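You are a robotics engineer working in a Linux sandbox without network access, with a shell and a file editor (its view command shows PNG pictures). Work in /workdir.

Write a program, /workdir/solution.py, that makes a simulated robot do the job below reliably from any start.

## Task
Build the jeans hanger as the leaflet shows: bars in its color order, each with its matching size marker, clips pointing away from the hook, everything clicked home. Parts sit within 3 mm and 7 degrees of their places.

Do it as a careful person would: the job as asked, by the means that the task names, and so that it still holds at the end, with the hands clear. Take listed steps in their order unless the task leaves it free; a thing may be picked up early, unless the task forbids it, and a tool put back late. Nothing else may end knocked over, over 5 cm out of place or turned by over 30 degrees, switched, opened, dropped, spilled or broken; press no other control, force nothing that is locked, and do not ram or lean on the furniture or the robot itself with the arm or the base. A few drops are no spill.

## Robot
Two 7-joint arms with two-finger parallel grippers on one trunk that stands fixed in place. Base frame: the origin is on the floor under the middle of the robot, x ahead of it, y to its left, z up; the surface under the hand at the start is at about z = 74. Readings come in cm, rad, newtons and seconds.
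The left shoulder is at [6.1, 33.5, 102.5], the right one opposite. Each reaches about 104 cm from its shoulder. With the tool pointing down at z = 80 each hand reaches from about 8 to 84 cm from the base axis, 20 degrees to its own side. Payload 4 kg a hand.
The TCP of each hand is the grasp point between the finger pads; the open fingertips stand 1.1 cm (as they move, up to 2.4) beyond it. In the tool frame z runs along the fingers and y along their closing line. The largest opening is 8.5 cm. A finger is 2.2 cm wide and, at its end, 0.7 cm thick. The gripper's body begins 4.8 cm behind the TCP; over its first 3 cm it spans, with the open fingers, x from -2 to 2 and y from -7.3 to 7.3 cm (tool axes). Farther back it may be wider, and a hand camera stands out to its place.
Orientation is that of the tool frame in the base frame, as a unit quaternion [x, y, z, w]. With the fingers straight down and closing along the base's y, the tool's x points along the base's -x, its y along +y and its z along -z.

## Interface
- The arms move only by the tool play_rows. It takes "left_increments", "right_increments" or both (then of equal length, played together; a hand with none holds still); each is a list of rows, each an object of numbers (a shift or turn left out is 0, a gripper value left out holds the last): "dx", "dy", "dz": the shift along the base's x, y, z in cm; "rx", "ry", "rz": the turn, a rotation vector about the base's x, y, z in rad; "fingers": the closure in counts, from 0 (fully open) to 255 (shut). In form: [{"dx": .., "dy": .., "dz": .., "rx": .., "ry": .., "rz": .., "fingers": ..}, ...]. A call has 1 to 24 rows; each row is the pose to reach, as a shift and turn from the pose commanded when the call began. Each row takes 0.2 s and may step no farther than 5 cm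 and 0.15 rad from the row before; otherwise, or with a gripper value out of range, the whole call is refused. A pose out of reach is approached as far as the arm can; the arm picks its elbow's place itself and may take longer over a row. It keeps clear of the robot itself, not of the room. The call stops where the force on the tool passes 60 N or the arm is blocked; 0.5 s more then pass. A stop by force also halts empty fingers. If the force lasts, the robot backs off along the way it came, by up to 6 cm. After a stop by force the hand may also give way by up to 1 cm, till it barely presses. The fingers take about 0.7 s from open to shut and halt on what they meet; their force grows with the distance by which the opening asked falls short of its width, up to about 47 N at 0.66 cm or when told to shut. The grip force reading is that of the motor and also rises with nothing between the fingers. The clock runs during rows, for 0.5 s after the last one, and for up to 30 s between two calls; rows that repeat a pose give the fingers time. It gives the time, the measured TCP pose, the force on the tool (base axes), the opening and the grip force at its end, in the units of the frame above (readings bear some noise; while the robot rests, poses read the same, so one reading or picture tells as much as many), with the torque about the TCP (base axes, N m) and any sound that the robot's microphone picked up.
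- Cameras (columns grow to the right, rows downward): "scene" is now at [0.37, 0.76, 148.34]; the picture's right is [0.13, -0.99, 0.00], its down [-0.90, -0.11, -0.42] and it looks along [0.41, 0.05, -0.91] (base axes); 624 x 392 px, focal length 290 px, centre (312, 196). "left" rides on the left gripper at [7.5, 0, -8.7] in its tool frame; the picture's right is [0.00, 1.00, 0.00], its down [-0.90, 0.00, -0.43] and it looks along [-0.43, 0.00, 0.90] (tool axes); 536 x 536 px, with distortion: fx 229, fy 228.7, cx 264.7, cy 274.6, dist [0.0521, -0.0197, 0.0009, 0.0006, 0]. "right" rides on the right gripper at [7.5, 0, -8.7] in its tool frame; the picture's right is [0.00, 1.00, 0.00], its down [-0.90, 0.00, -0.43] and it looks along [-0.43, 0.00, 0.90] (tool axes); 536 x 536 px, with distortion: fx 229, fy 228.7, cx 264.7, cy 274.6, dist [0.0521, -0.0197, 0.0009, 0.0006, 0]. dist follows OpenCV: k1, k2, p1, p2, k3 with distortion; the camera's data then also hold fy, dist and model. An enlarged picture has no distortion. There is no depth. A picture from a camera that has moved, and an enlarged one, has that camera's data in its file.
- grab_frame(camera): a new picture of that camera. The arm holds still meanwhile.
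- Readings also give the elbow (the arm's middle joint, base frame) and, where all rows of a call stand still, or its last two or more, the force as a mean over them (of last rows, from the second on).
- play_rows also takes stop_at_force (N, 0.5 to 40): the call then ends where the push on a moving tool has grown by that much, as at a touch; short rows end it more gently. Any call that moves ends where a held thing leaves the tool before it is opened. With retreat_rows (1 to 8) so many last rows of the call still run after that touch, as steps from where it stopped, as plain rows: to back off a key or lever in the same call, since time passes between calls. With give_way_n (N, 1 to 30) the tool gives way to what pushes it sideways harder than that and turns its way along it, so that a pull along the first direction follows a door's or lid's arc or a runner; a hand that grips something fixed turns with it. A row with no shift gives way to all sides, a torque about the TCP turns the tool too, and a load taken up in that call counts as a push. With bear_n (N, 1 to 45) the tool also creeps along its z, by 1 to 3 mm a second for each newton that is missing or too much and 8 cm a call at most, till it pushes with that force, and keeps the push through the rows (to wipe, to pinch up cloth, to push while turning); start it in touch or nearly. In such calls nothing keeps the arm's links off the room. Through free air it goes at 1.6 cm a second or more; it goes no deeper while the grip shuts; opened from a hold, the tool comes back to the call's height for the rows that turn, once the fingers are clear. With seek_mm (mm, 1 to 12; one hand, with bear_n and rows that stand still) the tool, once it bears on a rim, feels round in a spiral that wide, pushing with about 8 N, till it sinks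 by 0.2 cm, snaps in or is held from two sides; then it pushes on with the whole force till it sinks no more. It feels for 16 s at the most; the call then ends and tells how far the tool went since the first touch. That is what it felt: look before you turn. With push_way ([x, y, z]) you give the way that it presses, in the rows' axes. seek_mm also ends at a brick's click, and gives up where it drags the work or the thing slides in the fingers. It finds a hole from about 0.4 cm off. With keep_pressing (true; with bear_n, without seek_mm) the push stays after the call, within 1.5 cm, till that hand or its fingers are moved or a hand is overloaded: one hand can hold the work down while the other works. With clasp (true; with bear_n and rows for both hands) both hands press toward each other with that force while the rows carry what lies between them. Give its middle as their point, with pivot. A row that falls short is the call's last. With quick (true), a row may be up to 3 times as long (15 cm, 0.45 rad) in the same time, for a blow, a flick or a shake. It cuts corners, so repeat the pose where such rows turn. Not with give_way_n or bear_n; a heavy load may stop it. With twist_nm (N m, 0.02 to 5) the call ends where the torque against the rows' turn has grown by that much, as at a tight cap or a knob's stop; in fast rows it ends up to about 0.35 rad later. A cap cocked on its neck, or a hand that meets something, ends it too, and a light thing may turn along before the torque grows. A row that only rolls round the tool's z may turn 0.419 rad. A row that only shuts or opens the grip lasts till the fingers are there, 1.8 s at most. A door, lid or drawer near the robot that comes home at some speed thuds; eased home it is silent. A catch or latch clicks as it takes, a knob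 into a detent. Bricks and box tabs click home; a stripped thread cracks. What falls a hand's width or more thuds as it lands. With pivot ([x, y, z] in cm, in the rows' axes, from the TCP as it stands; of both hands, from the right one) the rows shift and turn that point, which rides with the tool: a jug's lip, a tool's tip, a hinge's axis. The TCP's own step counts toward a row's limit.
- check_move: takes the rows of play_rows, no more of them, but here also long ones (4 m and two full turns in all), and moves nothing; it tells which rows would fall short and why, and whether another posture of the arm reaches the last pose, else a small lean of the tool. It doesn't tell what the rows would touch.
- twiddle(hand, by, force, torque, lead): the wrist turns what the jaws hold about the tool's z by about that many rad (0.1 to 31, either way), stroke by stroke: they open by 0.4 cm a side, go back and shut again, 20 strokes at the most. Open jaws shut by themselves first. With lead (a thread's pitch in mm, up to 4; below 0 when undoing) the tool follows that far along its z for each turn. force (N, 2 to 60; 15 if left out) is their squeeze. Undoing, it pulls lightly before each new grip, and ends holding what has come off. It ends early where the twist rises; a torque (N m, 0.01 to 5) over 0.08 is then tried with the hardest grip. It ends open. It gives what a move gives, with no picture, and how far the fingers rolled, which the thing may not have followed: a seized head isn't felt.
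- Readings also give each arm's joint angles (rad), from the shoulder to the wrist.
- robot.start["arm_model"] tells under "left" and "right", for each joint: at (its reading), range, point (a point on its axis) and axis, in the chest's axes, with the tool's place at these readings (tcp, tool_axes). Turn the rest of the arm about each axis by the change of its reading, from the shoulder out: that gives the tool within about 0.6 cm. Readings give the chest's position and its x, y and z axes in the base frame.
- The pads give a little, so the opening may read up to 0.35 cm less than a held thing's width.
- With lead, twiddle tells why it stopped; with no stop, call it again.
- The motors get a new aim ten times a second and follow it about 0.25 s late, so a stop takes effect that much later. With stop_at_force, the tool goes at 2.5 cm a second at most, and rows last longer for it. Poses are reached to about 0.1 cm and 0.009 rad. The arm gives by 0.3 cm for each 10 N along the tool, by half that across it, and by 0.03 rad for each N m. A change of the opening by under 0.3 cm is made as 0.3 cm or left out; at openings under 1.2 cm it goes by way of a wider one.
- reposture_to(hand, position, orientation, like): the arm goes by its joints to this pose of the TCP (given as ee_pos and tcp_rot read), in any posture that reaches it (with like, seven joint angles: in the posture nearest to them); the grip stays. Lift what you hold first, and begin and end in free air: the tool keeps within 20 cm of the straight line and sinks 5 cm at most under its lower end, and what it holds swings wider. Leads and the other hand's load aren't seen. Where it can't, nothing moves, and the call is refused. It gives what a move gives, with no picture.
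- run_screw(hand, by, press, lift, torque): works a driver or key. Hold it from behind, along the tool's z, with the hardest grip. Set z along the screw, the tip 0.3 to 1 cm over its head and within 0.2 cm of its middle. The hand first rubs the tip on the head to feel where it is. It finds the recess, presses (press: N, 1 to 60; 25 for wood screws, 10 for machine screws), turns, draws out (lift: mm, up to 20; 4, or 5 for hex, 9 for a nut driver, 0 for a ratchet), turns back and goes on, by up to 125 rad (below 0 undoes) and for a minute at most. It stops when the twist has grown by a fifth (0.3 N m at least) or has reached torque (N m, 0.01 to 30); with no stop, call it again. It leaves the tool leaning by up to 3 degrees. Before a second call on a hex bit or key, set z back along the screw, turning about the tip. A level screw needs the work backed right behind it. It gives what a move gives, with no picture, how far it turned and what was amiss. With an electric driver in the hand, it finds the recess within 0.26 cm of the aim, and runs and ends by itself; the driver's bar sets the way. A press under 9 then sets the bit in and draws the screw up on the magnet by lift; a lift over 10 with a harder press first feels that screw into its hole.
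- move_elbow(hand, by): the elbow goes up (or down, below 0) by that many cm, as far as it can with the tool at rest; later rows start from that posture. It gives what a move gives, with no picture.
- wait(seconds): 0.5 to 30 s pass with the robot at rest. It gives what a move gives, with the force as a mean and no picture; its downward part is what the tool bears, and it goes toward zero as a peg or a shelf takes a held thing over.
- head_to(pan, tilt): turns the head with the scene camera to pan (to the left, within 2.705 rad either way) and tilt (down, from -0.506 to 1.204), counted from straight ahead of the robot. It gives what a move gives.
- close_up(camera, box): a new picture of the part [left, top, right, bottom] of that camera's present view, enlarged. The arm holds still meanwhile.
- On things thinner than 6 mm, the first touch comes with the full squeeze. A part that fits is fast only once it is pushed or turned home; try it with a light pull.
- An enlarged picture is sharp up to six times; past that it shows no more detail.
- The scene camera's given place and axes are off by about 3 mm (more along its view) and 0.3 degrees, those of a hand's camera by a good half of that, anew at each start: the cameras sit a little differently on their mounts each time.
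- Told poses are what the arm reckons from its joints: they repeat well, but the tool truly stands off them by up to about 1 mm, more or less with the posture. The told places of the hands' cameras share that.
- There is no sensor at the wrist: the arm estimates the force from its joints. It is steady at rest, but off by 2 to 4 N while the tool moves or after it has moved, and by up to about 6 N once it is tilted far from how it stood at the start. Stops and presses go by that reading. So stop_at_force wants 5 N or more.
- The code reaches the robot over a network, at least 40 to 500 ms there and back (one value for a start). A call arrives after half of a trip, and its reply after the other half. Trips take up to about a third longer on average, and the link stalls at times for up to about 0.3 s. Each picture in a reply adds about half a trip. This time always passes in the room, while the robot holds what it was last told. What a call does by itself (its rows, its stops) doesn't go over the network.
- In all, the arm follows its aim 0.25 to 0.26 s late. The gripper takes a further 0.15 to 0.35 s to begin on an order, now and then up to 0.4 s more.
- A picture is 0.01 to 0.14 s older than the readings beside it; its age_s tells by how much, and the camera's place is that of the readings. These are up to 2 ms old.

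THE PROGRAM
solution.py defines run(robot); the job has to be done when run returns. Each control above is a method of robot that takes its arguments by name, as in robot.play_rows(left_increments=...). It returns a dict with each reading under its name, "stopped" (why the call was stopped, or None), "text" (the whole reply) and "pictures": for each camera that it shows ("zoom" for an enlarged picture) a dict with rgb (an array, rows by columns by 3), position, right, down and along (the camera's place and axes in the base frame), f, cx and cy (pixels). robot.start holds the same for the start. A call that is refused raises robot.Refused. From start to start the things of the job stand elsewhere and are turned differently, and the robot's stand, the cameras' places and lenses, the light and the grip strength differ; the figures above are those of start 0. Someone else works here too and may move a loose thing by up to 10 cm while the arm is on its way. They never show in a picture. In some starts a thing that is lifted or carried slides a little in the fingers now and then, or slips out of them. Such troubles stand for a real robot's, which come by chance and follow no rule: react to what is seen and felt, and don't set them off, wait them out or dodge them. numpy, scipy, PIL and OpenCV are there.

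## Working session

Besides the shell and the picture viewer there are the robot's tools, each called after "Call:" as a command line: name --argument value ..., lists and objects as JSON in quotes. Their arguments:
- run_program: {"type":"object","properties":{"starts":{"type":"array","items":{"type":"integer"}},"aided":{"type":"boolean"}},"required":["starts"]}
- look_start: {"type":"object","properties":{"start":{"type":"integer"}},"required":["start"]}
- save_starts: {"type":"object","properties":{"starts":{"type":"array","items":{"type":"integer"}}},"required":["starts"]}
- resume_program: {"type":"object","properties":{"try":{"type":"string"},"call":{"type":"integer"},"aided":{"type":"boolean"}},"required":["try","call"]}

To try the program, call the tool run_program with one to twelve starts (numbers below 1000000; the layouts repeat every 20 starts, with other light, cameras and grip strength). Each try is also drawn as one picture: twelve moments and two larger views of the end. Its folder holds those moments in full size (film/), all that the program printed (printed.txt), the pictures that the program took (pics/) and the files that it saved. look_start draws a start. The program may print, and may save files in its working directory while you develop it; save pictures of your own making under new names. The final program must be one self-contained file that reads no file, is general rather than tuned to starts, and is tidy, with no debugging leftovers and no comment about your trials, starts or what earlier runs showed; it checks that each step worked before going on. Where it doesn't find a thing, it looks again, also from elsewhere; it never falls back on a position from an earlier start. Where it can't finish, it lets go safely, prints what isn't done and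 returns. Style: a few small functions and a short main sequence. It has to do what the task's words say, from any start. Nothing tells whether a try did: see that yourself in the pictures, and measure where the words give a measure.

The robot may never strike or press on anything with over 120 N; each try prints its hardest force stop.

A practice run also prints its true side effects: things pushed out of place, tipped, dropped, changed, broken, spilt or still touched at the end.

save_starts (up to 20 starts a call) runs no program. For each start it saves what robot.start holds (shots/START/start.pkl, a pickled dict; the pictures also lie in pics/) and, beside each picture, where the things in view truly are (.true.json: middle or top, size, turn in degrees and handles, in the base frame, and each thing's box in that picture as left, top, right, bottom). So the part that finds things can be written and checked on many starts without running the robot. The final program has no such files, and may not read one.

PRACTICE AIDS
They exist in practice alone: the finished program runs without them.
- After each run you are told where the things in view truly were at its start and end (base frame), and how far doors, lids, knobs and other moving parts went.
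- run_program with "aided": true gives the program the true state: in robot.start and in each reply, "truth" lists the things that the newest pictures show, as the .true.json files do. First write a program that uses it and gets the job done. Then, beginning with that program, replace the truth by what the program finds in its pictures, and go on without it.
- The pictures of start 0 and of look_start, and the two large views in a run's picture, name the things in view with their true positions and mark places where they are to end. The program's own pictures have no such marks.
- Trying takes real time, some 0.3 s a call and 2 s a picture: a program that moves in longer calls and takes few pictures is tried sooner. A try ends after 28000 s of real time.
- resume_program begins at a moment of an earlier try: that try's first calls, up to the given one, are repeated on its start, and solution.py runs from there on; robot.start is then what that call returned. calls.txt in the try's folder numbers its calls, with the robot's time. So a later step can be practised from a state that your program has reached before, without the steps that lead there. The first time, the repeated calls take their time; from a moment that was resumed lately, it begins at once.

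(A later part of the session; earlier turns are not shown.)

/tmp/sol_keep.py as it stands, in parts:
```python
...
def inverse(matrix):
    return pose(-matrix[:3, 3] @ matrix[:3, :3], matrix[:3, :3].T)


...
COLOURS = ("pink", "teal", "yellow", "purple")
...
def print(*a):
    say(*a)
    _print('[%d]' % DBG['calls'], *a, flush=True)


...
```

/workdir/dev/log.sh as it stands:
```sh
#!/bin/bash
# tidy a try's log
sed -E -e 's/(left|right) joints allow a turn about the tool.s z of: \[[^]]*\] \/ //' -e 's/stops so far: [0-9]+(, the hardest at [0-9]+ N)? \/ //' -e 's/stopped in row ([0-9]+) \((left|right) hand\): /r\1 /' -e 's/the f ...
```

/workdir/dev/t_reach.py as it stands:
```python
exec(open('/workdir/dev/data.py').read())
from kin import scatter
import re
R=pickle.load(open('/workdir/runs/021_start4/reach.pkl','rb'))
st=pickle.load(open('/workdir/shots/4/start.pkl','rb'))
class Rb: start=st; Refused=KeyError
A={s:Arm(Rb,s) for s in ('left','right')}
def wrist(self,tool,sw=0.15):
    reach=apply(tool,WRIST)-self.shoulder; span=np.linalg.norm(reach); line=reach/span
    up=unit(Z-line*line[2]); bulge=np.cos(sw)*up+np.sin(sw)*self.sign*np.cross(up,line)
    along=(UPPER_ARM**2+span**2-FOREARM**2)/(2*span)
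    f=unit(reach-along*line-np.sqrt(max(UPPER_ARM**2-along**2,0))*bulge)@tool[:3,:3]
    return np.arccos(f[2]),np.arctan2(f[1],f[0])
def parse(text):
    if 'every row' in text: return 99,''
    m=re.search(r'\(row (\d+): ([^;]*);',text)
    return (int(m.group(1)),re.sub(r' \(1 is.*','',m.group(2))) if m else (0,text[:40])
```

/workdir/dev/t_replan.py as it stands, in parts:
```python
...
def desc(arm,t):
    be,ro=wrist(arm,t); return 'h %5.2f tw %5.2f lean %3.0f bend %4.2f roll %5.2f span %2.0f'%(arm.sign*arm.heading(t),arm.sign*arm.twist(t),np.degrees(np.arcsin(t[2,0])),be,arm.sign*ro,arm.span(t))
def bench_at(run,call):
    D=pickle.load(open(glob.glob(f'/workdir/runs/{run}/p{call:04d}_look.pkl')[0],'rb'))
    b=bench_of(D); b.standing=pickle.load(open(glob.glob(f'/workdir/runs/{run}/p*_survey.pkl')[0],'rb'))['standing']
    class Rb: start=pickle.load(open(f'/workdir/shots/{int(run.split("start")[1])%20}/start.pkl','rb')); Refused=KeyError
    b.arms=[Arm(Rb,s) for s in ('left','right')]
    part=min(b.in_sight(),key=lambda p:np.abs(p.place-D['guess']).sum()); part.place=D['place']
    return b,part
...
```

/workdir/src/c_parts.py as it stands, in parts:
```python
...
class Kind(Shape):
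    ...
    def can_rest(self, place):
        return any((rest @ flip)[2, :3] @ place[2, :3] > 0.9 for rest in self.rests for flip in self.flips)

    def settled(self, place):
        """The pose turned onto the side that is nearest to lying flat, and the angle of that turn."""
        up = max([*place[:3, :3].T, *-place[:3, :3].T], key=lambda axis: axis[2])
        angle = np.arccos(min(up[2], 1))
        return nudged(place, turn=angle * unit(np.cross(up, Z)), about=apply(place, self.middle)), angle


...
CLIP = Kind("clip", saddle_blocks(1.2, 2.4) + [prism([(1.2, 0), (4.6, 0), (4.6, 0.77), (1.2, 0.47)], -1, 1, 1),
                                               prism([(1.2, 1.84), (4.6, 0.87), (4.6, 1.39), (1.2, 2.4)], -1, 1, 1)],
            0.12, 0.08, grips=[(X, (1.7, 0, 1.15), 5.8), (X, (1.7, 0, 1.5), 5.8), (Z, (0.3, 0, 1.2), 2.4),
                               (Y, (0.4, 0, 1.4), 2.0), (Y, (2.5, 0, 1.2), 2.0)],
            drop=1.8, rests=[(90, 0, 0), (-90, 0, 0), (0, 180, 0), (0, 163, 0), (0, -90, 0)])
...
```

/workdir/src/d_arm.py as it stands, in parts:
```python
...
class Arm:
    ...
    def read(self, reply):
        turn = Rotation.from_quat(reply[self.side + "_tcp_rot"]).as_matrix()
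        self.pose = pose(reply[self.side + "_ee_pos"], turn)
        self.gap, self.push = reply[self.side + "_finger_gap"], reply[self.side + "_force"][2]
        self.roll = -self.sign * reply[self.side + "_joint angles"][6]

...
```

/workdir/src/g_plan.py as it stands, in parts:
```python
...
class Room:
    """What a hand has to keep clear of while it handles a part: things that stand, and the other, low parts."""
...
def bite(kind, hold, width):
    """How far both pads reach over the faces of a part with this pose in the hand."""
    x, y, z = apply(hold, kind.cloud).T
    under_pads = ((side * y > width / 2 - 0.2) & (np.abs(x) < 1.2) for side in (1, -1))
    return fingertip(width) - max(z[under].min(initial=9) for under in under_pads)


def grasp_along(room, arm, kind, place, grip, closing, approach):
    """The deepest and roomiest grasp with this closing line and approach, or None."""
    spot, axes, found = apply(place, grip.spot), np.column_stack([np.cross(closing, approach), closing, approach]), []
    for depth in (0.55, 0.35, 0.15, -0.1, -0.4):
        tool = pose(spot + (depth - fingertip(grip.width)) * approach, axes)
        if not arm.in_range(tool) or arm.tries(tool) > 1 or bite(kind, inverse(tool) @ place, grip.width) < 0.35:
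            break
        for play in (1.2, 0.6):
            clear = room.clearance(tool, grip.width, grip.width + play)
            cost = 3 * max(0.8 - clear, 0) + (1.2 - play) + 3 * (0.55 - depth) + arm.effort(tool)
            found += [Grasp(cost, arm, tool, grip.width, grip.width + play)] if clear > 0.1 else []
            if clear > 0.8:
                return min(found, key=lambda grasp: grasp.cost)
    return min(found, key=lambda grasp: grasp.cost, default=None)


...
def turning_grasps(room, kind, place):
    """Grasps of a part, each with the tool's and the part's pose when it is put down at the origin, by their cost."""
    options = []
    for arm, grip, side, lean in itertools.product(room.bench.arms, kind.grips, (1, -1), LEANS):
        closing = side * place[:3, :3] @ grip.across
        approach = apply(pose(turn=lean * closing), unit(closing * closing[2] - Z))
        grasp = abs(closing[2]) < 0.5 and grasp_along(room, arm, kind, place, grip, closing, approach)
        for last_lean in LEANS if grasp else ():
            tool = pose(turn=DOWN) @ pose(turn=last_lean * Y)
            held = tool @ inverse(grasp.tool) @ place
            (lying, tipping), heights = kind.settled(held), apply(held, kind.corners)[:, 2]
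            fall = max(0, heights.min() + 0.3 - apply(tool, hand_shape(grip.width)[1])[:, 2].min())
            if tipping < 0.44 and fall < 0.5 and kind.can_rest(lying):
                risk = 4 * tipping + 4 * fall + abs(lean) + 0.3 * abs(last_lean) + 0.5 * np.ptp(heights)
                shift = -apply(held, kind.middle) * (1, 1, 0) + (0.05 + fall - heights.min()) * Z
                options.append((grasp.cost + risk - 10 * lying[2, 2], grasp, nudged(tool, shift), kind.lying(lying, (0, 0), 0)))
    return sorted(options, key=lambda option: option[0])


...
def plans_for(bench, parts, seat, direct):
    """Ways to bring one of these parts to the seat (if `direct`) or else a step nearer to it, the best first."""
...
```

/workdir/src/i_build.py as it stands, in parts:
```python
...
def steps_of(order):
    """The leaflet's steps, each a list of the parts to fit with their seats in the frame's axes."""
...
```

```bash
cd /workdir && dev/log.sh 023_start46 | awk -F'[][ ]' '$2>=420 && $2<=602' | grep -E 'look|TAKE|Looking|SEATED|touch' | cut -c1-190; echo; dev/log.sh 023_start43 | awk -F'[][ ]' '$2>=400 && $2<=776' | grep -E 'look|TAKE|Looking|SEATED|touch|stopped' | cut -c1-190
```

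```text
[422 741s] right {'stop_at_force': 6} z 79.29 f -1 gap 5.80 r5 touch
[426 750s] SEATED black clip True
[429 754s] look black clip 1.50 [ 66.48 -16.96 75.57 90. 0. -74.61] err [ 0.07 -0.02 -0.03] yaw 0 tilt 90/90
[430 754s] TAKE black clip right stage cost 0.2 w 2.4 o 3.6 0 0 [ 65.4 -17.57 77.42] [ 58.6 -25.08 77.58]
[436 768s] Looking again: the black clip slipped out of the fingers.
[453 806s] look black clip 1.59 [ 58.5 -36.6 75.42 99.82 -4.51 19.27] err [ 0. -0.05 -0.05] yaw 0 tilt 100/101
[454 806s] TAKE black clip right stage cost 0.9 w 5.8 o 7.0 -12 -24 [ 60.26 -36.84 76.91] [ 60.4 -29.43 77.3 ]
[468 838s] look black clip 1.62 [ 59.27 -28.05 75.57 90. -0. -34.38] err [ 0.1 0. -0.03] yaw 1 tilt 90/90
[469 838s] TAKE black clip right stage cost 1.8 w 5.8 o 7.0 -24 58 [ 59.42 -30.84 77.2 ] [ 55.67 -28.91 77.3 ]
[485 872s] look black clip 1.67 [ 55.16 -30.99 74.61 0. 0. 42.24] err [ 0.02 -0.05 0.01] yaw 0 tilt 0/0
[486 872s] TAKE black clip right seat cost 0.7 w 5.8 o 7.0 0 0 [ 56.42 -29.85 77.15] [58.56 -5.88 77.62]
[503 898s] right {'stop_at_force': 6} z 79.35 f 1 gap 5.80 r5 touch
[509 912s] SEATED black clip True
[512 915s] look black clip 1.63 [ 61.71 -23.2 77.23 179.73 16.14 -22.2 ] err [0.11 0. 0. ] yaw -0 tilt 164/164
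[513 915s] TAKE black clip right stage cost 2.0 w 2.0 o 3.2 -24 58 [ 62.48 -23.52 77.66] [ 58.02 -24.29 77.69]
[526 941s] look black clip 1.78 [ 61.62 -25.64 77.23 179.97 17.11 -20.07] err [ 0.01 0.02 -0.02] yaw -0 tilt 163/164
[527 941s] TAKE black clip right stage cost 2.0 w 2.0 o 3.2 -24 58 [ 62.38 -25.92 77.66] [ 58.03 -25.89 77.7 ]
[540 966s] look black clip 1.77 [ 61.6 -27.3 77.21 179.88 17.49 -21.49] err [-0.03 0.04 -0.04] yaw -0 tilt 163/164
[541 966s] TAKE black clip right stage cost 0.0 w 2.0 o 3.2 -12 0 [ 61.92 -27.42 77.58] [ 58.69 -28.33 77.67]
[554 991s] look black clip 1.71 [ 58.94 -28.29 77.25 179.17 16.07 2.75] err [-0.06 -0.05 0.02] yaw -0 tilt 164/164
[558 999s] look black clip 1.70 [ 58.99 -28.29 77.23 179.97 16.74 2.66] err [-0.03 -0.03 -0.01] yaw -0 tilt 163/164
[559 999s] TAKE black clip right stage cost 1.1 w 2.0 o 3.2 -24 58 [ 59.81 -28.25 77.66] [ 58.06 -27.5 77.7 ]
[572 1024s] look black clip 1.76 [ 61.69 -29.03 77.28 179.86 17.17 -23.39] err [ 0.16 -0.04 0.03] yaw -0 tilt 163/164
[573 1024s] TAKE black clip right stage cost 2.2 w 2.0 o 3.2 -24 58 [ 62.43 -29.35 77.71] [ 58.08 -29.1 77.7 ]
[586 1050s] look black clip 1.78 [ 61.53 -30.73 77.26 179.91 16.88 -25.21] err [0.09 0.02 0.02] yaw -0 tilt 163/164
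[587 1050s] TAKE black clip right stage cost 1.2 w 2.0 o 3.2 0 20 [ 61.51 -30.72 77.67] [ 58.08 -29.93 77.72]
[601 1076s] look black clip 1.74 [ 58.98 -29.93 77.23 178.95 16.05 -3.03] err [-0.02 -0.02 0.01] yaw -0 tilt 164/164

[405 711s] look black clip 1.60 [ 48.74 -21.15 74.63 0. 0. 45.21] err [0.04 0.06 0.03] yaw 0 tilt 0/0
[406 711s] TAKE black clip right seat cost 0.2 w 5.8 o 7.0 0 0 [ 49.94 -19.94 77.16] [31.07 -7.79 77.61]
[413 728s] Looking again: the right arm was stopped on its way.
[432 769s] look black clip 1.74 [ 31.1 -13.38 75.52 90. -0. -18.59] err [ 0.02 0.04 -0.08] yaw 0 tilt 90/90
[433 769s] TAKE black clip left stage cost 5.4 w 5.8 o 6.4 -12 58 [ 32.21 -15.42 77.52] [ 35. -18.26 77.23]
[450 814s] look black clip 1.56 [ 33.37 -19.41 74.63 -0. -0. 1.81] err [0.07 0.04 0.03] yaw -0 tilt 0/0
[451 814s] TAKE black clip right seat cost 0.1 w 5.8 o 7.0 0 0 [ 35.07 -19.36 77.17] [31.05 -7.81 77.61]
[468 837s] right {'stop_at_force': 6} z 77.74 f 4 gap 5.80 r12 touch
[472 844s] SEATED black clip True
[475 849s] look black clip 1.41 [ 44.36 -32.03 75.5 98.63 -5.44 32.59] err [ 0.03 -0.01 -0.02] yaw -0 tilt 99/99
[476 849s] TAKE black clip right stage cost 2.4 w 5.8 o 7.0 -24 58 [ 46.64 -32.68 76.93] [ 47.59 -18.86 77.04]
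[494 890s] look black clip 1.63 [ 46.66 -20.58 74.55 -0. -0. 35.07] err [ 0.05 0.09 -0.05] yaw 0 tilt 0/0
[500 913s] look black clip 1.58 [ 46.64 -20.63 74.63 -0. -0. 34.7 ] err [0.04 0.04 0.03] yaw -0 tilt 0/0
[501 913s] TAKE black clip right seat cost 0.2 w 5.8 o 7.0 0 0 [ 48.04 -19.66 77.17] [48.56 14.21 77.61]
[507 923s] Looking again: the black clip slipped out of the fingers.
[526 964s] look black clip 1.62 [ 45.86 -18.7 75.61 -90. -0. 20.88] err [0.02 0.03 0.01] yaw -0 tilt 90/90
[527 964s] TAKE black clip right stage cost 1.4 w 5.8 o 7.0 -24 58 [ 46.66 -16.01 77.24] [ 42.91 -19.75 77.29]
[540 985s] look black clip 1.62 [ 41.7 -17.88 74.63 -0. -0. -17.66] err [0.02 0.01 0.03] yaw 0 tilt 0/0
[541 985s] TAKE black clip right seat cost 0.1 w 5.8 o 7.0 0 0 [ 43.32 -18.39 77.17] [48.48 14.28 77.61]
[557 1006s] right {'stop_at_force': 6} z 79.34 f 2 gap 5.80 r5 touch
[562 1015s] SEATED black clip True
[566 1024s] look black clip 1.67 [ 30.37 -26.29 75.58 90. -0. -157.82] err [ 0.04 -0.02 -0.02] yaw 0 tilt 90/90
[567 1024s] TAKE black clip right stage cost 3.8 w 5.8 o 7.0 -24 58 [ 27.96 -24.87 77.22] [ 34.56 -20.82 77.29]
[585 1068s] look black clip 1.61 [ 34.39 -18.83 74.58 0. -0. -123.24] err [-0.04 0.04 -0.02] yaw -0 tilt 0/0
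[589 1087s] TAKE black clip right seat cost 1.1 w 5.8 o 7.0 0 0 [ 33.46 -20.26 77.11] [48.28 6.79 77.61]
[606 1108s] right {'stop_at_force': 6} z 79.17 f 2 gap 5.80 r5 touch
[611 1118s] SEATED black clip True
[614 1123s] look black clip 1.65 [ 53.8 -25.99 75.57 90. -0. -62.92] err [ 0.01 -0.05 -0.03] yaw 0 tilt 90/90
[615 1123s] TAKE black clip right stage cost 0.2 w 2.4 o 3.6 0 0 [ 52.87 -26.8 77.42] [ 51.34 -24.6 77.57]
[621 1136s] Looking again: the black clip slipped out of the fingers.
[638 1172s] look black clip 1.65 [ 52.95 -25.69 75.6 90. 0. -120.37] err [0.05 0.05 0. ] yaw 1 tilt 90/90
[639 1172s] TAKE black clip right stage cost 2.6 w 5.8 o 7.0 -24 58 [ 50.17 -26.03 77.24] [ 37.48 -19.56 77.29]
[657 1214s] look black clip 0.00 [ 37.43 -19.84 75.88 -69.28 -90. 0. ] err [7.5 2.89 1.78] yaw 102 tilt 90/0
[657 1214s] Looking again: the black clip isn't where it was.
[673 1249s] look black clip 1.69 [ 30.93 -20.58 74.57 0. -0. -145.99] err [ 0.02 0.07 -0.03] yaw 0 tilt 0/0
[674 1249s] TAKE black clip left seat cost 1.8 w 5.8 o 7.0 0 0 [ 29.52 -21.53 77.1 ] [48.16 -0.76 77.61]
[691 1270s] left {'stop_at_force': 6} z 79.26 f -1 gap 5.80 r5 touch
[696 1280s] SEATED black clip True
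[699 1285s] look black clip 1.46 [ 24.97 -10.6 77.23 -179.58 16.46 -14.94] err [0.02 0.08 0. ] yaw 0 tilt 164/164
[705 1311s] look black clip 1.52 [ 24.99 -10.62 77.26 179.72 16.02 -15.39] err [0.04 0.03 0.04] yaw -0 tilt 164/164
[706 1311s] TAKE black clip right stage cost 5.0 w 2.0 o 3.2 -24 58 [ 26.09 -10.91 78.37] [ 28.19 -19.62 78.08]
[722 1342s] look black clip 1.68 [ 31.18 -22.94 77.27 -179.99 16.99 -48.66] err [ 0.02 -0. 0.03] yaw 0 tilt 163/164
[723 1342s] TAKE black clip right stage cost 0.7 w 2.0 o 3.2 -24 58 [ 31.72 -23.55 77.7 ] [ 30.4 -21.64 77.69]
[738 1370s] look black clip 1.72 [ 32.77 -24.79 77.27 179.89 16.83 -53.25] err [ 0.03 -0.02 0.03] yaw -0 tilt 163/164
[739 1370s] TAKE black clip right stage cost 0.7 w 2.0 o 3.2 -24 58 [ 33.26 -25.45 77.7 ] [ 32.87 -21.27 77.69]
[755 1398s] look black clip 1.23 [ 33.84 -26.02 75.4 -78.2 -90. 0. ] err [-0.4 1.46 1.5 ] yaw 82 tilt 90/164
[758 1403s] look black clip 1.80 [ 33.72 -25.06 77.13 -179.61 16.22 -76.91] err [ 0.02 -0.03 -0.1 ] yaw 0 tilt 164/164
[759 1403s] TAKE black clip right stage cost 2.0 w 2.0 o 3.2 -24 58 [ 33.92 -25.96 77.74] [ 32.95 -22.76 77.79]
[775 1439s] look black clip 1.37 [ 33.33 -26.23 75.9 101.62 -90. 0. ] err [-0.23 0.4 2. ] yaw -101 tilt 90/164
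[776 1439s] TAKE black clip right stage cost 0.2 w 2.0 o 3.2 58 -24 [ 33.89 -28.95 79.39] [ 34.69 -20.92 78.13]
```

```bash
cd /workdir && for r in runs/0{19,20,21,22,23}_start*; do n=$(grep -cE '^\[[0-9]+ [0-9]+s\] look black clip.*/1[5-8][0-9]' $r/log.txt); [ $n -gt 0 ] && echo $r $n; done; ls runs/023_start46 | head -20; ls runs/023_start46/pics | wc -l
```

```text
runs/023_start43 17
runs/023_start46 19
runs/023_start58 9
calls.txt
d0063_look.jpg
d0096_look.jpg
d0106_held.jpg
d0137_look.jpg
d0148_held.jpg
d0163_look.jpg
d0174_held.jpg
d0184_look.jpg
d0195_held.jpg
d0221_look.jpg
d0232_held.jpg
d0250_look.jpg
d0260_held.jpg
d0272_look.jpg
d0282_held.jpg
d0297_look.jpg
d0307_held.jpg
d0322_look.jpg
d0336_look.jpg
298grep: runs/020_start4/log.txt: No such file or directory
bash: [: -gt: unary operator expected
grep: runs/021_start4/log.txt: No such file or directory
bash: [: -gt: unary operator expected
```

```bash
cd /workdir && dev/log.sh 023_start58 | awk -F'[][ ]' '$2>=380 && $2<=620' | grep -E 'look|TAKE|Looking|SEATED' | cut -c1-170; dev/log.sh 023_start43 | awk -F'[][ ]' '$2>=404 && $2<=420' | cut -c1-200; cat dev/t_replan.py dev/t_plan.py dev/data.py
```

```text
[392 681s] SEATED black clip True
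[395 685s] look black clip 1.55 [ 34.35 -31.97 75.59 90. 0. 103.63] err [ 0.02 -0.04 -0.01] yaw -0 tilt 90/90
[396 685s] TAKE black clip right stage cost 1.2 w 5.8 o 7.0 -24 58 [ 36.12 -29.8 77.23] [ 39.96 -26.47 77.3 ]
[412 719s] look black clip 0.85 [ 39.68 -28.06 77.22 178.15 16.86 149. ] err [-1.4 0.73 -0.02] yaw -18 tilt 163/90
[412 719s] Looking again: the black clip isn't where it was.
[430 764s] look black clip 1.31 [ 64.45 -31. 75.23 88.91 -8.56 -169.94] err [-0.01 -0.11 0. ] yaw 0 tilt 89/89
[431 764s] TAKE black clip right stage cost 1.4 w 5.8 o 7.0 -24 58 [ 62.65 -29.05 77.12] [ 48.81 -26.4 77.29]
[445 790s] look black clip 1.78 [ 50.02 -24.73 74.61 -0. 0. -160.05] err [-0.08 -0.11 0.01] yaw -0 tilt 0/0
[449 799s] look black clip 1.66 [ 50.11 -24.73 74.6 0. -0. -160.07] err [ 0.01 -0.11 -0. ] yaw -0 tilt 0/0
[450 799s] TAKE black clip right seat cost 0.1 w 5.8 o 7.0 0 0 [ 48.51 -25.31 77.13] [53.53 14.43 77.62]
[471 834s] SEATED black clip True
[474 839s] look black clip 1.78 [ 41.94 -27.4 75.57 -90. 0. 166.9 ] err [ 0.01 -0.08 -0.03] yaw -0 tilt 90/90
[475 839s] TAKE black clip right stage cost 0.9 w 5.8 o 7.0 -12 58 [ 39.87 -28.79 77.12] [ 40.35 -23.81 77.32]
[488 864s] look black clip 1.71 [ 41.73 -24.85 74.61 -0. 0. 164.16] err [-0.01 -0.09 0.01] yaw 0 tilt 0/0
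[489 864s] TAKE black clip right seat cost 0.2 w 5.8 o 7.0 0 0 [ 40.09 -24.39 77.14] [53.61 6.93 77.62]
[510 899s] SEATED black clip True
[513 904s] look black clip 1.30 [ 53.41 -33.53 75.28 91.47 -9.65 90.06] err [-0.09 -0.05 0.03] yaw 0 tilt 91/90
[514 904s] TAKE black clip right stage cost 1.2 w 5.8 o 7.0 20 20 [ 54.29 -32.13 77.18] [ 49.69 -25.03 77.43]
[527 927s] look black clip 1.68 [ 48.92 -26.81 75.6 90. -0. 94.9 ] err [-0.03 -0.02 -0. ] yaw -0 tilt 90/90
[528 927s] TAKE black clip right stage cost 1.2 w 5.8 o 7.0 -24 58 [ 50.99 -24.93 77.23] [ 48.88 -24.04 77.3 ]
[542 957s] look black clip 1.71 [ 48.77 -26.21 74.63 -0. 0. 49.51] err [-0.03 -0.11 0.03] yaw -0 tilt 0/0
[543 957s] TAKE black clip right seat cost 0.7 w 5.8 o 7.0 0 0 [ 49.87 -24.91 77.16] [53.58 -0.64 77.62]
[566 995s] SEATED black clip True
[570 1004s] look black clip 1.32 [ 63.94 -16.09 76.72 179.28 16.69 89.77] err [-0.04 -0.11 0.08] yaw -0 tilt 163/164
[573 1012s] look black clip 1.42 [ 63.91 -15.99 76.78 -179.97 20.64 90.13] err [-0.1 -0.12 0.05] yaw 0 tilt 159/164
[574 1012s] TAKE black clip right stage cost 0.7 w 2.0 o 3.2 0 20 [ 63.91 -16.11 77.39] [ 49.81 -20.76 77.72]
[588 1042s] look black clip 1.72 [ 50.83 -20.36 77.29 179.39 16.36 22.28] err [-0.07 -0.08 0.06] yaw 0 tilt 164/164
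[592 1050s] look black clip 1.67 [ 50.89 -20.33 77.28 179.62 16.58 22.07] err [-0.02 -0.05 0.05] yaw 0 tilt 163/164
[593 1050s] TAKE black clip right stage cost 0.6 w 2.0 o 3.2 -24 58 [ 51.65 -20.01 77.71] [ 50.88 -21.96 77.7 ]
[606 1076s] look black clip 1.77 [ 52.28 -18.59 77.26 179.91 16.04 68.17] err [-0.04 -0.08 0.03] yaw 0 tilt 164/164
[607 1076s] TAKE black clip right stage cost 0.7 w 2.0 o 3.2 -24 58 [ 52.59 -17.81 77.69] [ 50.88 -21.95 77.69]
[620 1100s] look black clip 1.71 [ 52.29 -18.54 77.21 -179.97 16.5 68.42] err [-0.04 -0.14 -0.03] yaw 0 tilt 164/164
[405 711s] look black clip 1.60 [ 48.74 -21.15 74.63 0. 0. 45.21] err [0.04 0.06 0.03] yaw 0 tilt 0/0
[406 711s] TAKE black clip right seat cost 0.2 w 5.8 o 7.0 0 0 [ 49.94 -19.94 77.16] [31.07 -7.79 77.61]
[412 724s] right {} z 81.63 f 2 gap 4.59 r20 the held thing left the tool; the commanded pose is now th
[413 728s] Looking again: the right arm was stopped on its way.
[417 740s] frame 0.90 [ 39.9 9.04 74.67 0.02 0.05 -91.35] err [-0. 0.04 0.07] yaw -0 tilt 0/0
exec(open('/workdir/dev/t_reach.py').read())
def note(*a): pass
def desc(arm,t):
    be,ro=wrist(arm,t); return 'h %5.2f tw %5.2f lean %3.0f bend %4.2f roll %5.2f span %2.0f'%(arm.sign*arm.heading(t),arm.sign*arm.twist(t),np.degrees(np.arcsin(t[2,0])),be,arm.sign*ro,arm.span(t))
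def bench_at(run,call):
    D=pickle.load(open(glob.glob(f'/workdir/runs/{run}/p{call:04d}_look.pkl')[0],'rb'))
    b=bench_of(D); b.standing=pickle.load(open(glob.glob(f'/workdir/runs/{run}/p*_survey.pkl')[0],'rb'))['standing']
    class Rb: start=pickle.load(open(f'/workdir/shots/{int(run.split("start")[1])%20}/start.pkl','rb')); Refused=KeyError
    b.arms=[Arm(Rb,s) for s in ('left','right')]
    part=min(b.in_sight(),key=lambda p:np.abs(p.place-D['guess']).sum()); part.place=D['place']
    return b,part
if len(sys.argv)>2:
    b,part=bench_at(sys.argv[1],int(sys.argv[2]))
    job=[j for st in steps_of(COLOURS)[2:4] for j in st][sum(p.kind is CLIP and p.seat is not None for p in b.parts)]
    for plan in itertools.islice(plans_for(b,[part],job.seat,True),12):
        a=plan.grasp.arm; print(a.side[0],plan.seats,'%.1f'%plan.grasp.cost,desc(a,plan.grasp.tool),'|',desc(a,plan.goal))
__name__='x'
exec(open('/workdir/dev/t_survey.py').read())
def mkbench(i):
    st=pickle.load(open(f'/workdir/shots/{i}/start.pkl','rb'))
    class R: start=st; Refused=KeyError
    b=Bench(R); s=pickle.load(open(f'/workdir/dev/cache/survey{i}.pkl','rb')); b.level=74.6
    b.standing=pickle.load(open(f'/workdir/dev/cache/stand{i}.pkl','rb')); b.board=planes_of(prism(s['board'],0,200)[None]); K={k.name:k for k in (HOOK,BAR,CLIP,MARKER)}
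    b.parts=[Part(K[k],c,p) for k,c,p in s['parts']]; b.set_frame(s['frame'])
    for p in b.parts:
        f,t=p.kind.settled(p.place)
        if t<0.22/np.sqrt(p.kind.length): p.place=f
    for a in b.arms: a.reaches=lambda *g:True; a.parked=True
    return b
OUT=[]
def approach(bench,plan,seat,direct): return plan
def descend(b,a): pass
def park(bench,but=None):
    for a in bench.arms: a.parked=a is not but
def lean(T): return round(np.degrees(np.arcsin(T[2,0])))
def carry_out(bench,plan,seat):
    p=plan.part; arm=plan.grasp.arm; hold=inverse(plan.grasp.tool)@p.place
    if plan.seats:
        OUT.append(f'{arm.side[0].upper()}{p.kind.name[0]}'+(f'({plan.grasp.cost:.1f})' if plan.grasp.cost>2.2 else '')); p.seat=seat; p.place=bench.frame.place@seat
    else:
        r,t=p.kind.settled(plan.goal@hold); z0=p.place[2,2]; p.place=p.kind.lying(r,apply(r,p.kind.middle),74.6); d=p.middle-bench.frame.middle
        OUT.append(f'[{arm.side[0]}{p.kind.name[0]} {z0:.0f}>{r[2,2]:.0f} {lean(plan.grasp.tool)}/{lean(plan.goal)}'+(f' c{plan.grasp.cost:.1f}' if plan.grasp.cost>2.2 else '')+']')
def find_parts(b): raise RuntimeError('stop')
def simulate(b):
    OUT.clear()
    try:
        for st in steps_of(COLOURS):
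            for _ in st: fit_one(b,open_jobs(b,st))
    except (Trouble,RuntimeError) as e: OUT.append('FAIL')
for i in map(int,sys.argv[1:]):
    b=mkbench(i); t=time.time(); simulate(b)
    print(i,'%.0fs'%(time.time()-t),*OUT,flush=True)
import glob,pickle,sys,time
sys.path.insert(0,'/workdir/dev')
exec(''.join(open(f).read() for f in sorted(glob.glob('/workdir/src/[a-z]_*.py'))))
from mont import mont
np.set_printoptions(precision=3,suppress=True,linewidth=170)
def load(i):
    S=pickle.load(open(glob.glob(f'/workdir/runs/01[1-3]_start{i}/views.pkl')[0],'rb'))
    for v in S.values():
        if isinstance(v,dict): v['rgb']=cv2.imdecode(v['rgb'],1)
    return S
def mkview(p,mount=None):
    v=View(p,np.eye(4) if mount is None else mount)
    if 'tool' in p: v.screens=apply(p['tool'],hand_blocks(p['gap']))
    return v
def overlay(view,items,gamma=0.7,r=5):
    im=(255*(view.rgb[:,:,::-1]/255.)**gamma).astype(np.uint8).copy()
    for shape,place in items:
        pts,_,_,rim=seen_edges(view,shape,place,())
        for p,q in zip(view.pixels(pts),rim): cv2.circle(im,tuple(np.int32(np.round(p*8))),r,(0,255,0) if q else (0,0,255),-1,cv2.LINE_AA,3)
    return im
def eul(T): return np.r_[T[:3,3],np.degrees(Rotation.from_matrix(T[:3,:3]).as_euler('xyz'))]
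K={k.name:k for k in (HOOK,BAR,CLIP,MARKER,FRAME)}
def unpack(d):
    v=View(dict(rgb=cv2.imdecode(d['rgb'],1),right=d['told'][:3,0],down=d['told'][:3,1],along=d['told'][:3,2],position=d['told'][:3,3],f=d['f'],cx=d['centre'][0]+.5,cy=d['centre'][1]+.5),d['mount']); v.screens=d['screens']; return v
def dumps(pattern):
    for f in sorted(glob.glob(f'/workdir/runs/{pattern}.pkl')): yield f,pickle.load(open(f,'rb'))
def bench_of(D):
    b=Bench.__new__(Bench); b.level=D['level']; b.board=D['board']; b.frame=Part(FRAME,'white',D['frame']); b.parts=[]; b.standing=NOTHING[:,0]
    for k,c,p,s in D['parts']: q=Part(K[k],c,p); q.seat=s; b.parts.append(q)
    return b
```

```bash
cd /workdir && cat runs/0{19,22,23}_start*/log.txt | grep -E '^\[[0-9]+ [0-9]+s\] look ' | awk '{k=$5; n=split($NF,a,"/"); t=a[2]; b=(t<8?"0":t<30?"8-30":t<75?"30-75":t<82?"75-82":t<98?"90":t<130?"98-130":t<170?"130-170":"180"); c[k" "b]++} END{for(x in c)print x, c[x]}' | sort
```

```text
bar 0 157
clip 0 323
clip 130-170 45
clip 30-75 4
clip 75-82 2
clip 90 262
clip 98-130 7
hook 0 39
marker 0 139
marker 8-30 18
marker 90 4
```

```bash
cd /workdir && python3 - <<'EOF'
import re
p='src/g_plan.py'; s=open(p).read()
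s=s.replace("for depth in (0.55, 0.35, 0.15, -0.1, -0.4):","for depth in (0.55, 0.35, 0.15, -0.1, -0.3, -0.5, -0.7):")
s=s.replace("            if tipping < 0.44 and fall < 0.5 and kind.can_rest(lying):","            if tipping < kind.steadiness(lying) - 0.26 and fall < 0.5 and kind.can_rest(lying):")
open(p,'w').write(s)
p='src/c_parts.py'; s=open(p).read()
s=s.replace('''    def settled(self, place):''','''    def steadiness(self, place):
        """About how far the part may be tipped from this resting pose before it falls over."""
        sizes, upright = np.ptp(self.corners, axis=0), np.abs(place[2, :3]).argmax()
        return np.arctan2(np.delete(sizes, upright).min(), sizes[upright])

    def settled(self, place):''')
open(p,'w').write(s)
EOF
cat > dev/t_opts.py <<'EOF'
import sys
args=sys.argv[1:]; sys.argv=sys.argv[:1]
exec(open('/workdir/dev/t_replan.py').read())
b,part=bench_at(args[0],int(args[1]))
lean=lambda T: round(np.degrees(np.arcsin(T[2,0])))
room=Room(b,part)
for cost,g,tool,lying in turning_grasps(room,part.kind,part.place)[:14]:
    held=tool@inverse(g.tool)@part.place
    print('%.1f'%cost,g.arm.side,'w',g.width,'o',g.opening,'gc %.1f'%g.cost,lean(g.tool),lean(tool),'bite %.2f'%bite(part.kind,inverse(g.tool)@part.place,g.width),'up',lying[2,:3].round(),'tip %.0f'%np.degrees(part.kind.settled(held)[1]))
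job=[j for st in steps_of(COLOURS)[2:4] for j in st][min(7,sum(p.kind is CLIP and p.seat is not None for p in b.parts))]
t=time.time()
for plan in itertools.islice(plans_for(b,[part],job.seat,True),4):
    a=plan.grasp.arm; print(a.side[0],plan.seats,plan.grasp.width,'%.1f'%plan.grasp.cost,desc(a,plan.grasp.tool),'|',desc(a,plan.goal),'%.1fs'%(time.time()-t))
EOF
export OMP_NUM_THREADS=1; python3 dev/t_opts.py 023_start46 512; echo; python3 dev/t_opts.py 023_start43 699; echo;  python3 dev/t_opts.py 023_start58 570
```

```text
7.3 right w 5.8 o 7.0 gc 4.1 -12 58 bite 0.58 up [0. 1. 0.] tip 20
7.4 right w 5.8 o 7.0 gc 3.4 0 58 bite 0.65 up [-0. -1.  0.] tip 32
7.5 right w 5.8 o 7.0 gc 3.5 0 58 bite 0.65 up [0. 1. 0.] tip 32
8.0 right w 5.8 o 7.0 gc 4.0 0 58 bite 0.80 up [-0. -1.  0.] tip 32
8.1 right w 5.8 o 7.0 gc 4.1 0 58 bite 0.80 up [0. 1. 0.] tip 32
8.1 right w 5.8 o 7.0 gc 4.1 -12 48 bite 0.58 up [0. 1. 0.] tip 30
8.9 right w 5.8 o 7.0 gc 5.7 -12 58 bite 0.58 up [-0. -1.  0.] tip 20
9.7 right w 5.8 o 7.0 gc 5.7 -12 48 bite 0.58 up [-0. -1.  0.] tip 30
11.8 right w 2.0 o 3.2 gc 0.1 -12 0 bite 1.91 up [ 0.  0. -1.] tip 4
12.4 right w 2.0 o 3.2 gc 0.1 0 20 bite 2.26 up [-0.  0. -1.] tip 4
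12.4 right w 2.0 o 3.2 gc 0.7 0 20 bite 1.94 up [-0.  0. -1.] tip 4
12.7 right w 2.0 o 3.2 gc 0.1 0 0 bite 2.26 up [ 0.  0. -1.] tip 16
12.9 right w 2.0 o 3.2 gc 0.1 -12 -12 bite 1.91 up [ 0.  0. -1.] tip 16
13.0 right w 2.0 o 3.2 gc 1.3 -12 0 bite 1.42 up [ 0.  0. -1.] tip 4
r False 5.8 4.1 h -0.16 tw  2.14 lean -12 bend 1.20 roll  1.94 span 63 | h -0.18 tw  0.52 lean  58 bend 1.18 roll  3.11 span 34 0.3s
r False 5.8 4.1 h -0.16 tw  2.14 lean -12 bend 1.20 roll  1.94 span 63 | h -0.13 tw -0.52 lean  58 bend 0.95 roll  2.96 span 34 0.4s
r False 5.8 3.4 h -0.16 tw -1.02 lean  -0 bend 1.38 roll -1.05 span 66 | h -0.14 tw -0.52 lean  58 bend 0.95 roll  2.96 span 34 0.5s
r False 5.8 3.4 h -0.16 tw -1.02 lean  -0 bend 1.38 roll -1.05 span 66 | h -0.17 tw  0.52 lean  58 bend 1.17 roll  3.11 span 34 0.6s

16.9 right w 2.0 o 2.6 gc 5.1 -12 0 bite 1.05 up [-0.  0. -1.] tip 4
17.2 right w 2.0 o 3.2 gc 5.1 -24 -12 bite 1.02 up [-0.  0. -1.] tip 4
17.5 right w 2.0 o 2.6 gc 5.7 0 20 bite 1.62 up [ 0.  0. -1.] tip 4
17.6 right w 2.0 o 3.2 gc 5.1 -24 0 bite 1.02 up [ 0.  0. -1.] tip 8
17.9 left w 2.0 o 2.6 gc 6.2 0 20 bite 1.62 up [ 0.  0. -1.] tip 4
18.0 right w 2.0 o 2.6 gc 5.1 -12 -12 bite 1.05 up [-0.  0. -1.] tip 16
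18.0 right w 2.0 o 2.6 gc 6.4 0 -12 bite 1.62 up [-0.  0. -1.] tip 4
18.3 left w 2.0 o 2.6 gc 6.5 -12 0 bite 1.05 up [-0.  0. -1.] tip 4
18.3 right w 2.0 o 3.2 gc 5.1 -24 -24 bite 1.02 up [-0.  0. -1.] tip 16
18.4 right w 2.0 o 2.6 gc 5.7 0 0 bite 1.62 up [-0.  0. -1.] tip 16
18.4 right w 2.0 o 2.6 gc 5.1 -12 20 bite 1.05 up [ 0.  0. -1.] tip 16
18.6 left w 2.0 o 3.2 gc 6.5 -24 -12 bite 1.02 up [-0.  0. -1.] tip 4
18.6 right w 2.0 o 2.6 gc 6.4 0 -24 bite 1.62 up [-0.  0. -1.] tip 8
18.8 right w 2.0 o 3.2 gc 6.8 20 0 bite 0.96 up [ 0.  0. -1.] tip 4
r False 2.0 5.1 h -0.86 tw  1.12 lean -12 bend 0.47 roll  0.92 span 34 | h -0.52 tw  2.14 lean   0 bend 0.35 roll  2.59 span 31 1.1s
r False 2.0 5.1 h -0.86 tw  1.12 lean -12 bend 0.47 roll  0.92 span 34 | h -0.44 tw -2.14 lean   0 bend 0.35 roll -1.69 span 31 1.3s
r False 2.0 5.1 h -0.84 tw  1.10 lean -24 bend 0.69 roll  0.61 span 38 | h -0.46 tw  0.10 lean -12 bend 0.58 roll  0.33 span 33 1.5s
r False 2.0 5.1 h -0.84 tw  1.10 lean -24 bend 0.69 roll  0.61 span 38 | h -0.45 tw -0.10 lean -12 bend 0.59 roll  0.22 span 33 1.6s

9.3 right w 5.8 o 7.0 gc 5.2 0 58 bite 0.86 up [ 0. -1. -0.] tip 33
9.5 left w 5.8 o 7.0 gc 5.4 0 58 bite 0.86 up [ 0. -1. -0.] tip 33
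9.8 right w 5.8 o 7.0 gc 6.5 -11 58 bite 0.57 up [ 0. -1. -0.] tip 21
9.8 left w 5.8 o 7.0 gc 6.5 -11 58 bite 0.57 up [ 0. -1. -0.] tip 21
10.5 right w 5.8 o 7.0 gc 6.4 0 58 bite 0.81 up [ 0. -1. -0.] tip 33
10.6 right w 5.8 o 7.0 gc 6.5 -11 48 bite 0.57 up [ 0. -1. -0.] tip 31
10.6 left w 5.8 o 7.0 gc 6.5 -11 48 bite 0.57 up [ 0. -1. -0.] tip 31
10.7 left w 5.8 o 7.0 gc 6.6 0 58 bite 0.81 up [ 0. -1. -0.] tip 33
13.0 right w 2.0 o 3.2 gc 1.3 0 20 bite 1.87 up [-0. -0. -1.] tip 3
13.1 right w 2.0 o 3.2 gc 1.4 0 -12 bite 1.87 up [ 0. -0. -1.] tip 5
13.6 right w 2.0 o 3.2 gc 1.4 0 -24 bite 1.87 up [-0. -0. -1.] tip 7
13.9 right w 2.0 o 3.2 gc 2.1 -12 0 bite 1.25 up [ 0. -0. -1.] tip 5
14.0 right w 2.0 o 3.2 gc 1.3 0 0 bite 1.87 up [ 0. -0. -1.] tip 17
14.0 right w 2.0 o 3.2 gc 1.4 0 0 bite 1.87 up [ 0. -0. -1.] tip 17
r False 5.8 5.2 h -0.32 tw -2.81 lean   0 bend 1.24 roll -2.48 span 65 | h -0.23 tw -0.93 lean  58 bend 0.87 roll -3.12 span 37 0.5s
r False 5.8 5.2 h -0.32 tw -2.81 lean   0 bend 1.24 roll -2.48 span 65 | h -0.32 tw  0.93 lean  58 bend 1.15 roll  3.06 span 38 0.7s
l False 5.8 5.4 h -0.69 tw -2.46 lean   0 bend 1.12 roll -2.60 span 70 | h -0.86 tw -0.10 lean  58 bend 0.78 roll  3.00 span 43 0.8s
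l False 5.8 5.4 h -0.69 tw -2.46 lean   0 bend 1.12 roll -2.60 span 70 | h -0.87 tw  0.10 lean  58 bend 0.83 roll  2.91 span 43 0.9s
```

```bash
cd /workdir && ls dev; for r in runs/0{17,18,19,20,21,22,23}_start*; do [ -f $r/log.txt ] || continue; grep -E 'left the tool|slipped out' $r/log.txt | while read -r l; do c=$(echo "$l" | sed -E 's/^\[([0-9]+).*/\1/'); if echo "$l" | grep -q 'left the tool'; then t=$(grep -E 'TAKE' $r/log.txt | awk -F'[][ ]' -v c=$c '$2<c' | tail -1 | cut -c1-125); p=$([ -f $r/joints.txt ] && awk -v c=$c '$1==c{print $5,$6,$7}' $r/joints.txt); echo "$(basename $r) $c at [$p] $(echo $l | grep -oE 'z [0-9.]+|row [0-9]+' | tr '\n' ' ') :: $t"; fi; done; done
```

```text
build.sh
cache
data.py
debug.py
e1.py
e2.py
e3.py
e4.py
e5.py
e6.py
e7.py
e8.py
e9.py
explib.py
explib2.py
explib3.py
f1.py
f2.py
f3.py
f4.py
f5.py
fitdims.py
kin.py
log.sh
meas.py
mont.py
p1.py
p2.py
solution_016.py
src_016
sum.sh
t_held.py
t_look.py
t_look2.py
t_near.py
t_opts.py
t_plan.py
t_reach.py
t_replan.py
t_roll.py
t_stand.py
t_survey.py
topview.py
x_reach.py
019_start0 379 at [53.0 -11.0 82.0] z 82.05 row 10  :: [373 597s] TAKE black clip right seat cost 0.2 w 5.8 o 7.0 0 0 [ 53.25 -24.9   77.36] [53.44  9.69 77.7 ]
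019_start0 678 at [41.0 -19.0 82.0] z 82.35 row 6  :: [672 1075s] TAKE purple marker right seat cost 0.0 w 2.3 o 3.5 0 0 [ 33.24 -31.62  77.71] [ 45.12 -11.18  78.16]
019_start10 304 at [50.0 -23.0 83.0] z 82.62 row 10  :: [298 449s] TAKE yellow marker right stage cost 0.1 w 2.3 o 3.5 0 0 [ 43.15 -12.27  77.55] [ 50.   -23.33  77.68]
019_start10 528 at [63.0 -20.0 84.0] z 83.50 row 17  :: [522 847s] TAKE black clip right stage cost 2.2 w 2.4 o 3.6 -12 -12 [ 68.14 -15.15  77.54] [ 61.91 -20.    78.52]
019_start10 571 at [60.0 -19.0 82.0] z 81.99 row 20  :: [560 917s] TAKE black clip right seat cost 0.2 w 5.8 o 7.0 0 0 [ 59.8  -19.92  76.99] [58.34 -7.96 77.57]
019_start14 155 at [43.0 49.0 83.0] z 82.59 row 3  :: [150 251s] TAKE teal bar left seat cost 0.0 w 1.2 o 2.4 1 0 [43.27 48.51 77.51] [43.42  4.28 78.33]
022_start21 129 at [54.0 40.0 82.0] z 82.50 row 1  :: [122 208s] TAKE pink bar left seat cost 0.0 w 1.2 o 2.4 0 0 [53.99 39.77 77.47] [53.73 11.83 78.38]
022_start32 273 at [45.0 -7.0 82.0] z 82.03 row 9  :: [267 387s] TAKE black clip right seat cost 0.2 w 5.8 o 7.0 0 0 [ 51.66 -19.94  77.18] [36.69  7.19 77.64]
022_start36 618 at [45.0 -20.0 82.0] z 82.38 row 6  :: [612 945s] TAKE teal marker right seat cost 0.7 w 2.3 o 3.5 -1 0 [ 40.81 -32.65  77.43] [55.39  8.43 78.28]
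023_start43 412 at [31.0 -8.0 82.0] z 81.63 row 20  :: [406 711s] TAKE black clip right seat cost 0.2 w 5.8 o 7.0 0 0 [ 49.94 -19.94  77.16] [31.07 -7.79 77.61]
023_start43 507 at [48.0 -14.0 82.0] z 82.13 row 4  :: [501 913s] TAKE black clip right seat cost 0.2 w 5.8 o 7.0 0 0 [ 48.04 -19.66  77.17] [48.56 14.21 77.61]
023_start43 621 at [52.0 -25.0 83.0] z 82.56 row 12  :: [615 1123s] TAKE black clip right stage cost 0.2 w 2.4 o 3.6 0 0 [ 52.87 -26.8   77.42] [ 51.34 -24.6   77.57]
023_start46 436 at [61.0 -22.0 82.0] z 82.49 row 8  :: [430 754s] TAKE black clip right stage cost 0.2 w 2.4 o 3.6 0 0 [ 65.4  -17.57  77.42] [ 58.6  -25.08  77.58]
023_start46 665 at [61.0 -31.0 83.0] z 82.69 row 3  :: [660 1182s] TAKE black clip right stage cost 2.1 w 2.0 o 3.2 0 -12 [ 61.51 -30.72  77.63] [ 61.68 -29.72  77.66]
023_start48 136 at [53.0 58.0 82.0] z 82.46 row 3  :: [131 230s] TAKE teal bar left seat cost 0.0 w 1.2 o 2.4 0 0 [53.37 58.39 77.42] [53.45 13.86 78.31]
023_start58 180 at [48.0 40.0 83.0] z 82.74 row 3  :: [175 294s] TAKE yellow bar left seat cost 0.6 w 1.2 o 2.4 -1 0 [48.41 40.09 77.66] [48.27  1.3  78.56]
023_start58 405 at [40.0 -26.0 80.0] z 79.67 row 1  :: [396 685s] TAKE black clip right stage cost 1.2 w 5.8 o 7.0 -24 58 [ 36.12 -29.8   77.23] [ 39.96 -26.47  77.3 ]
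```

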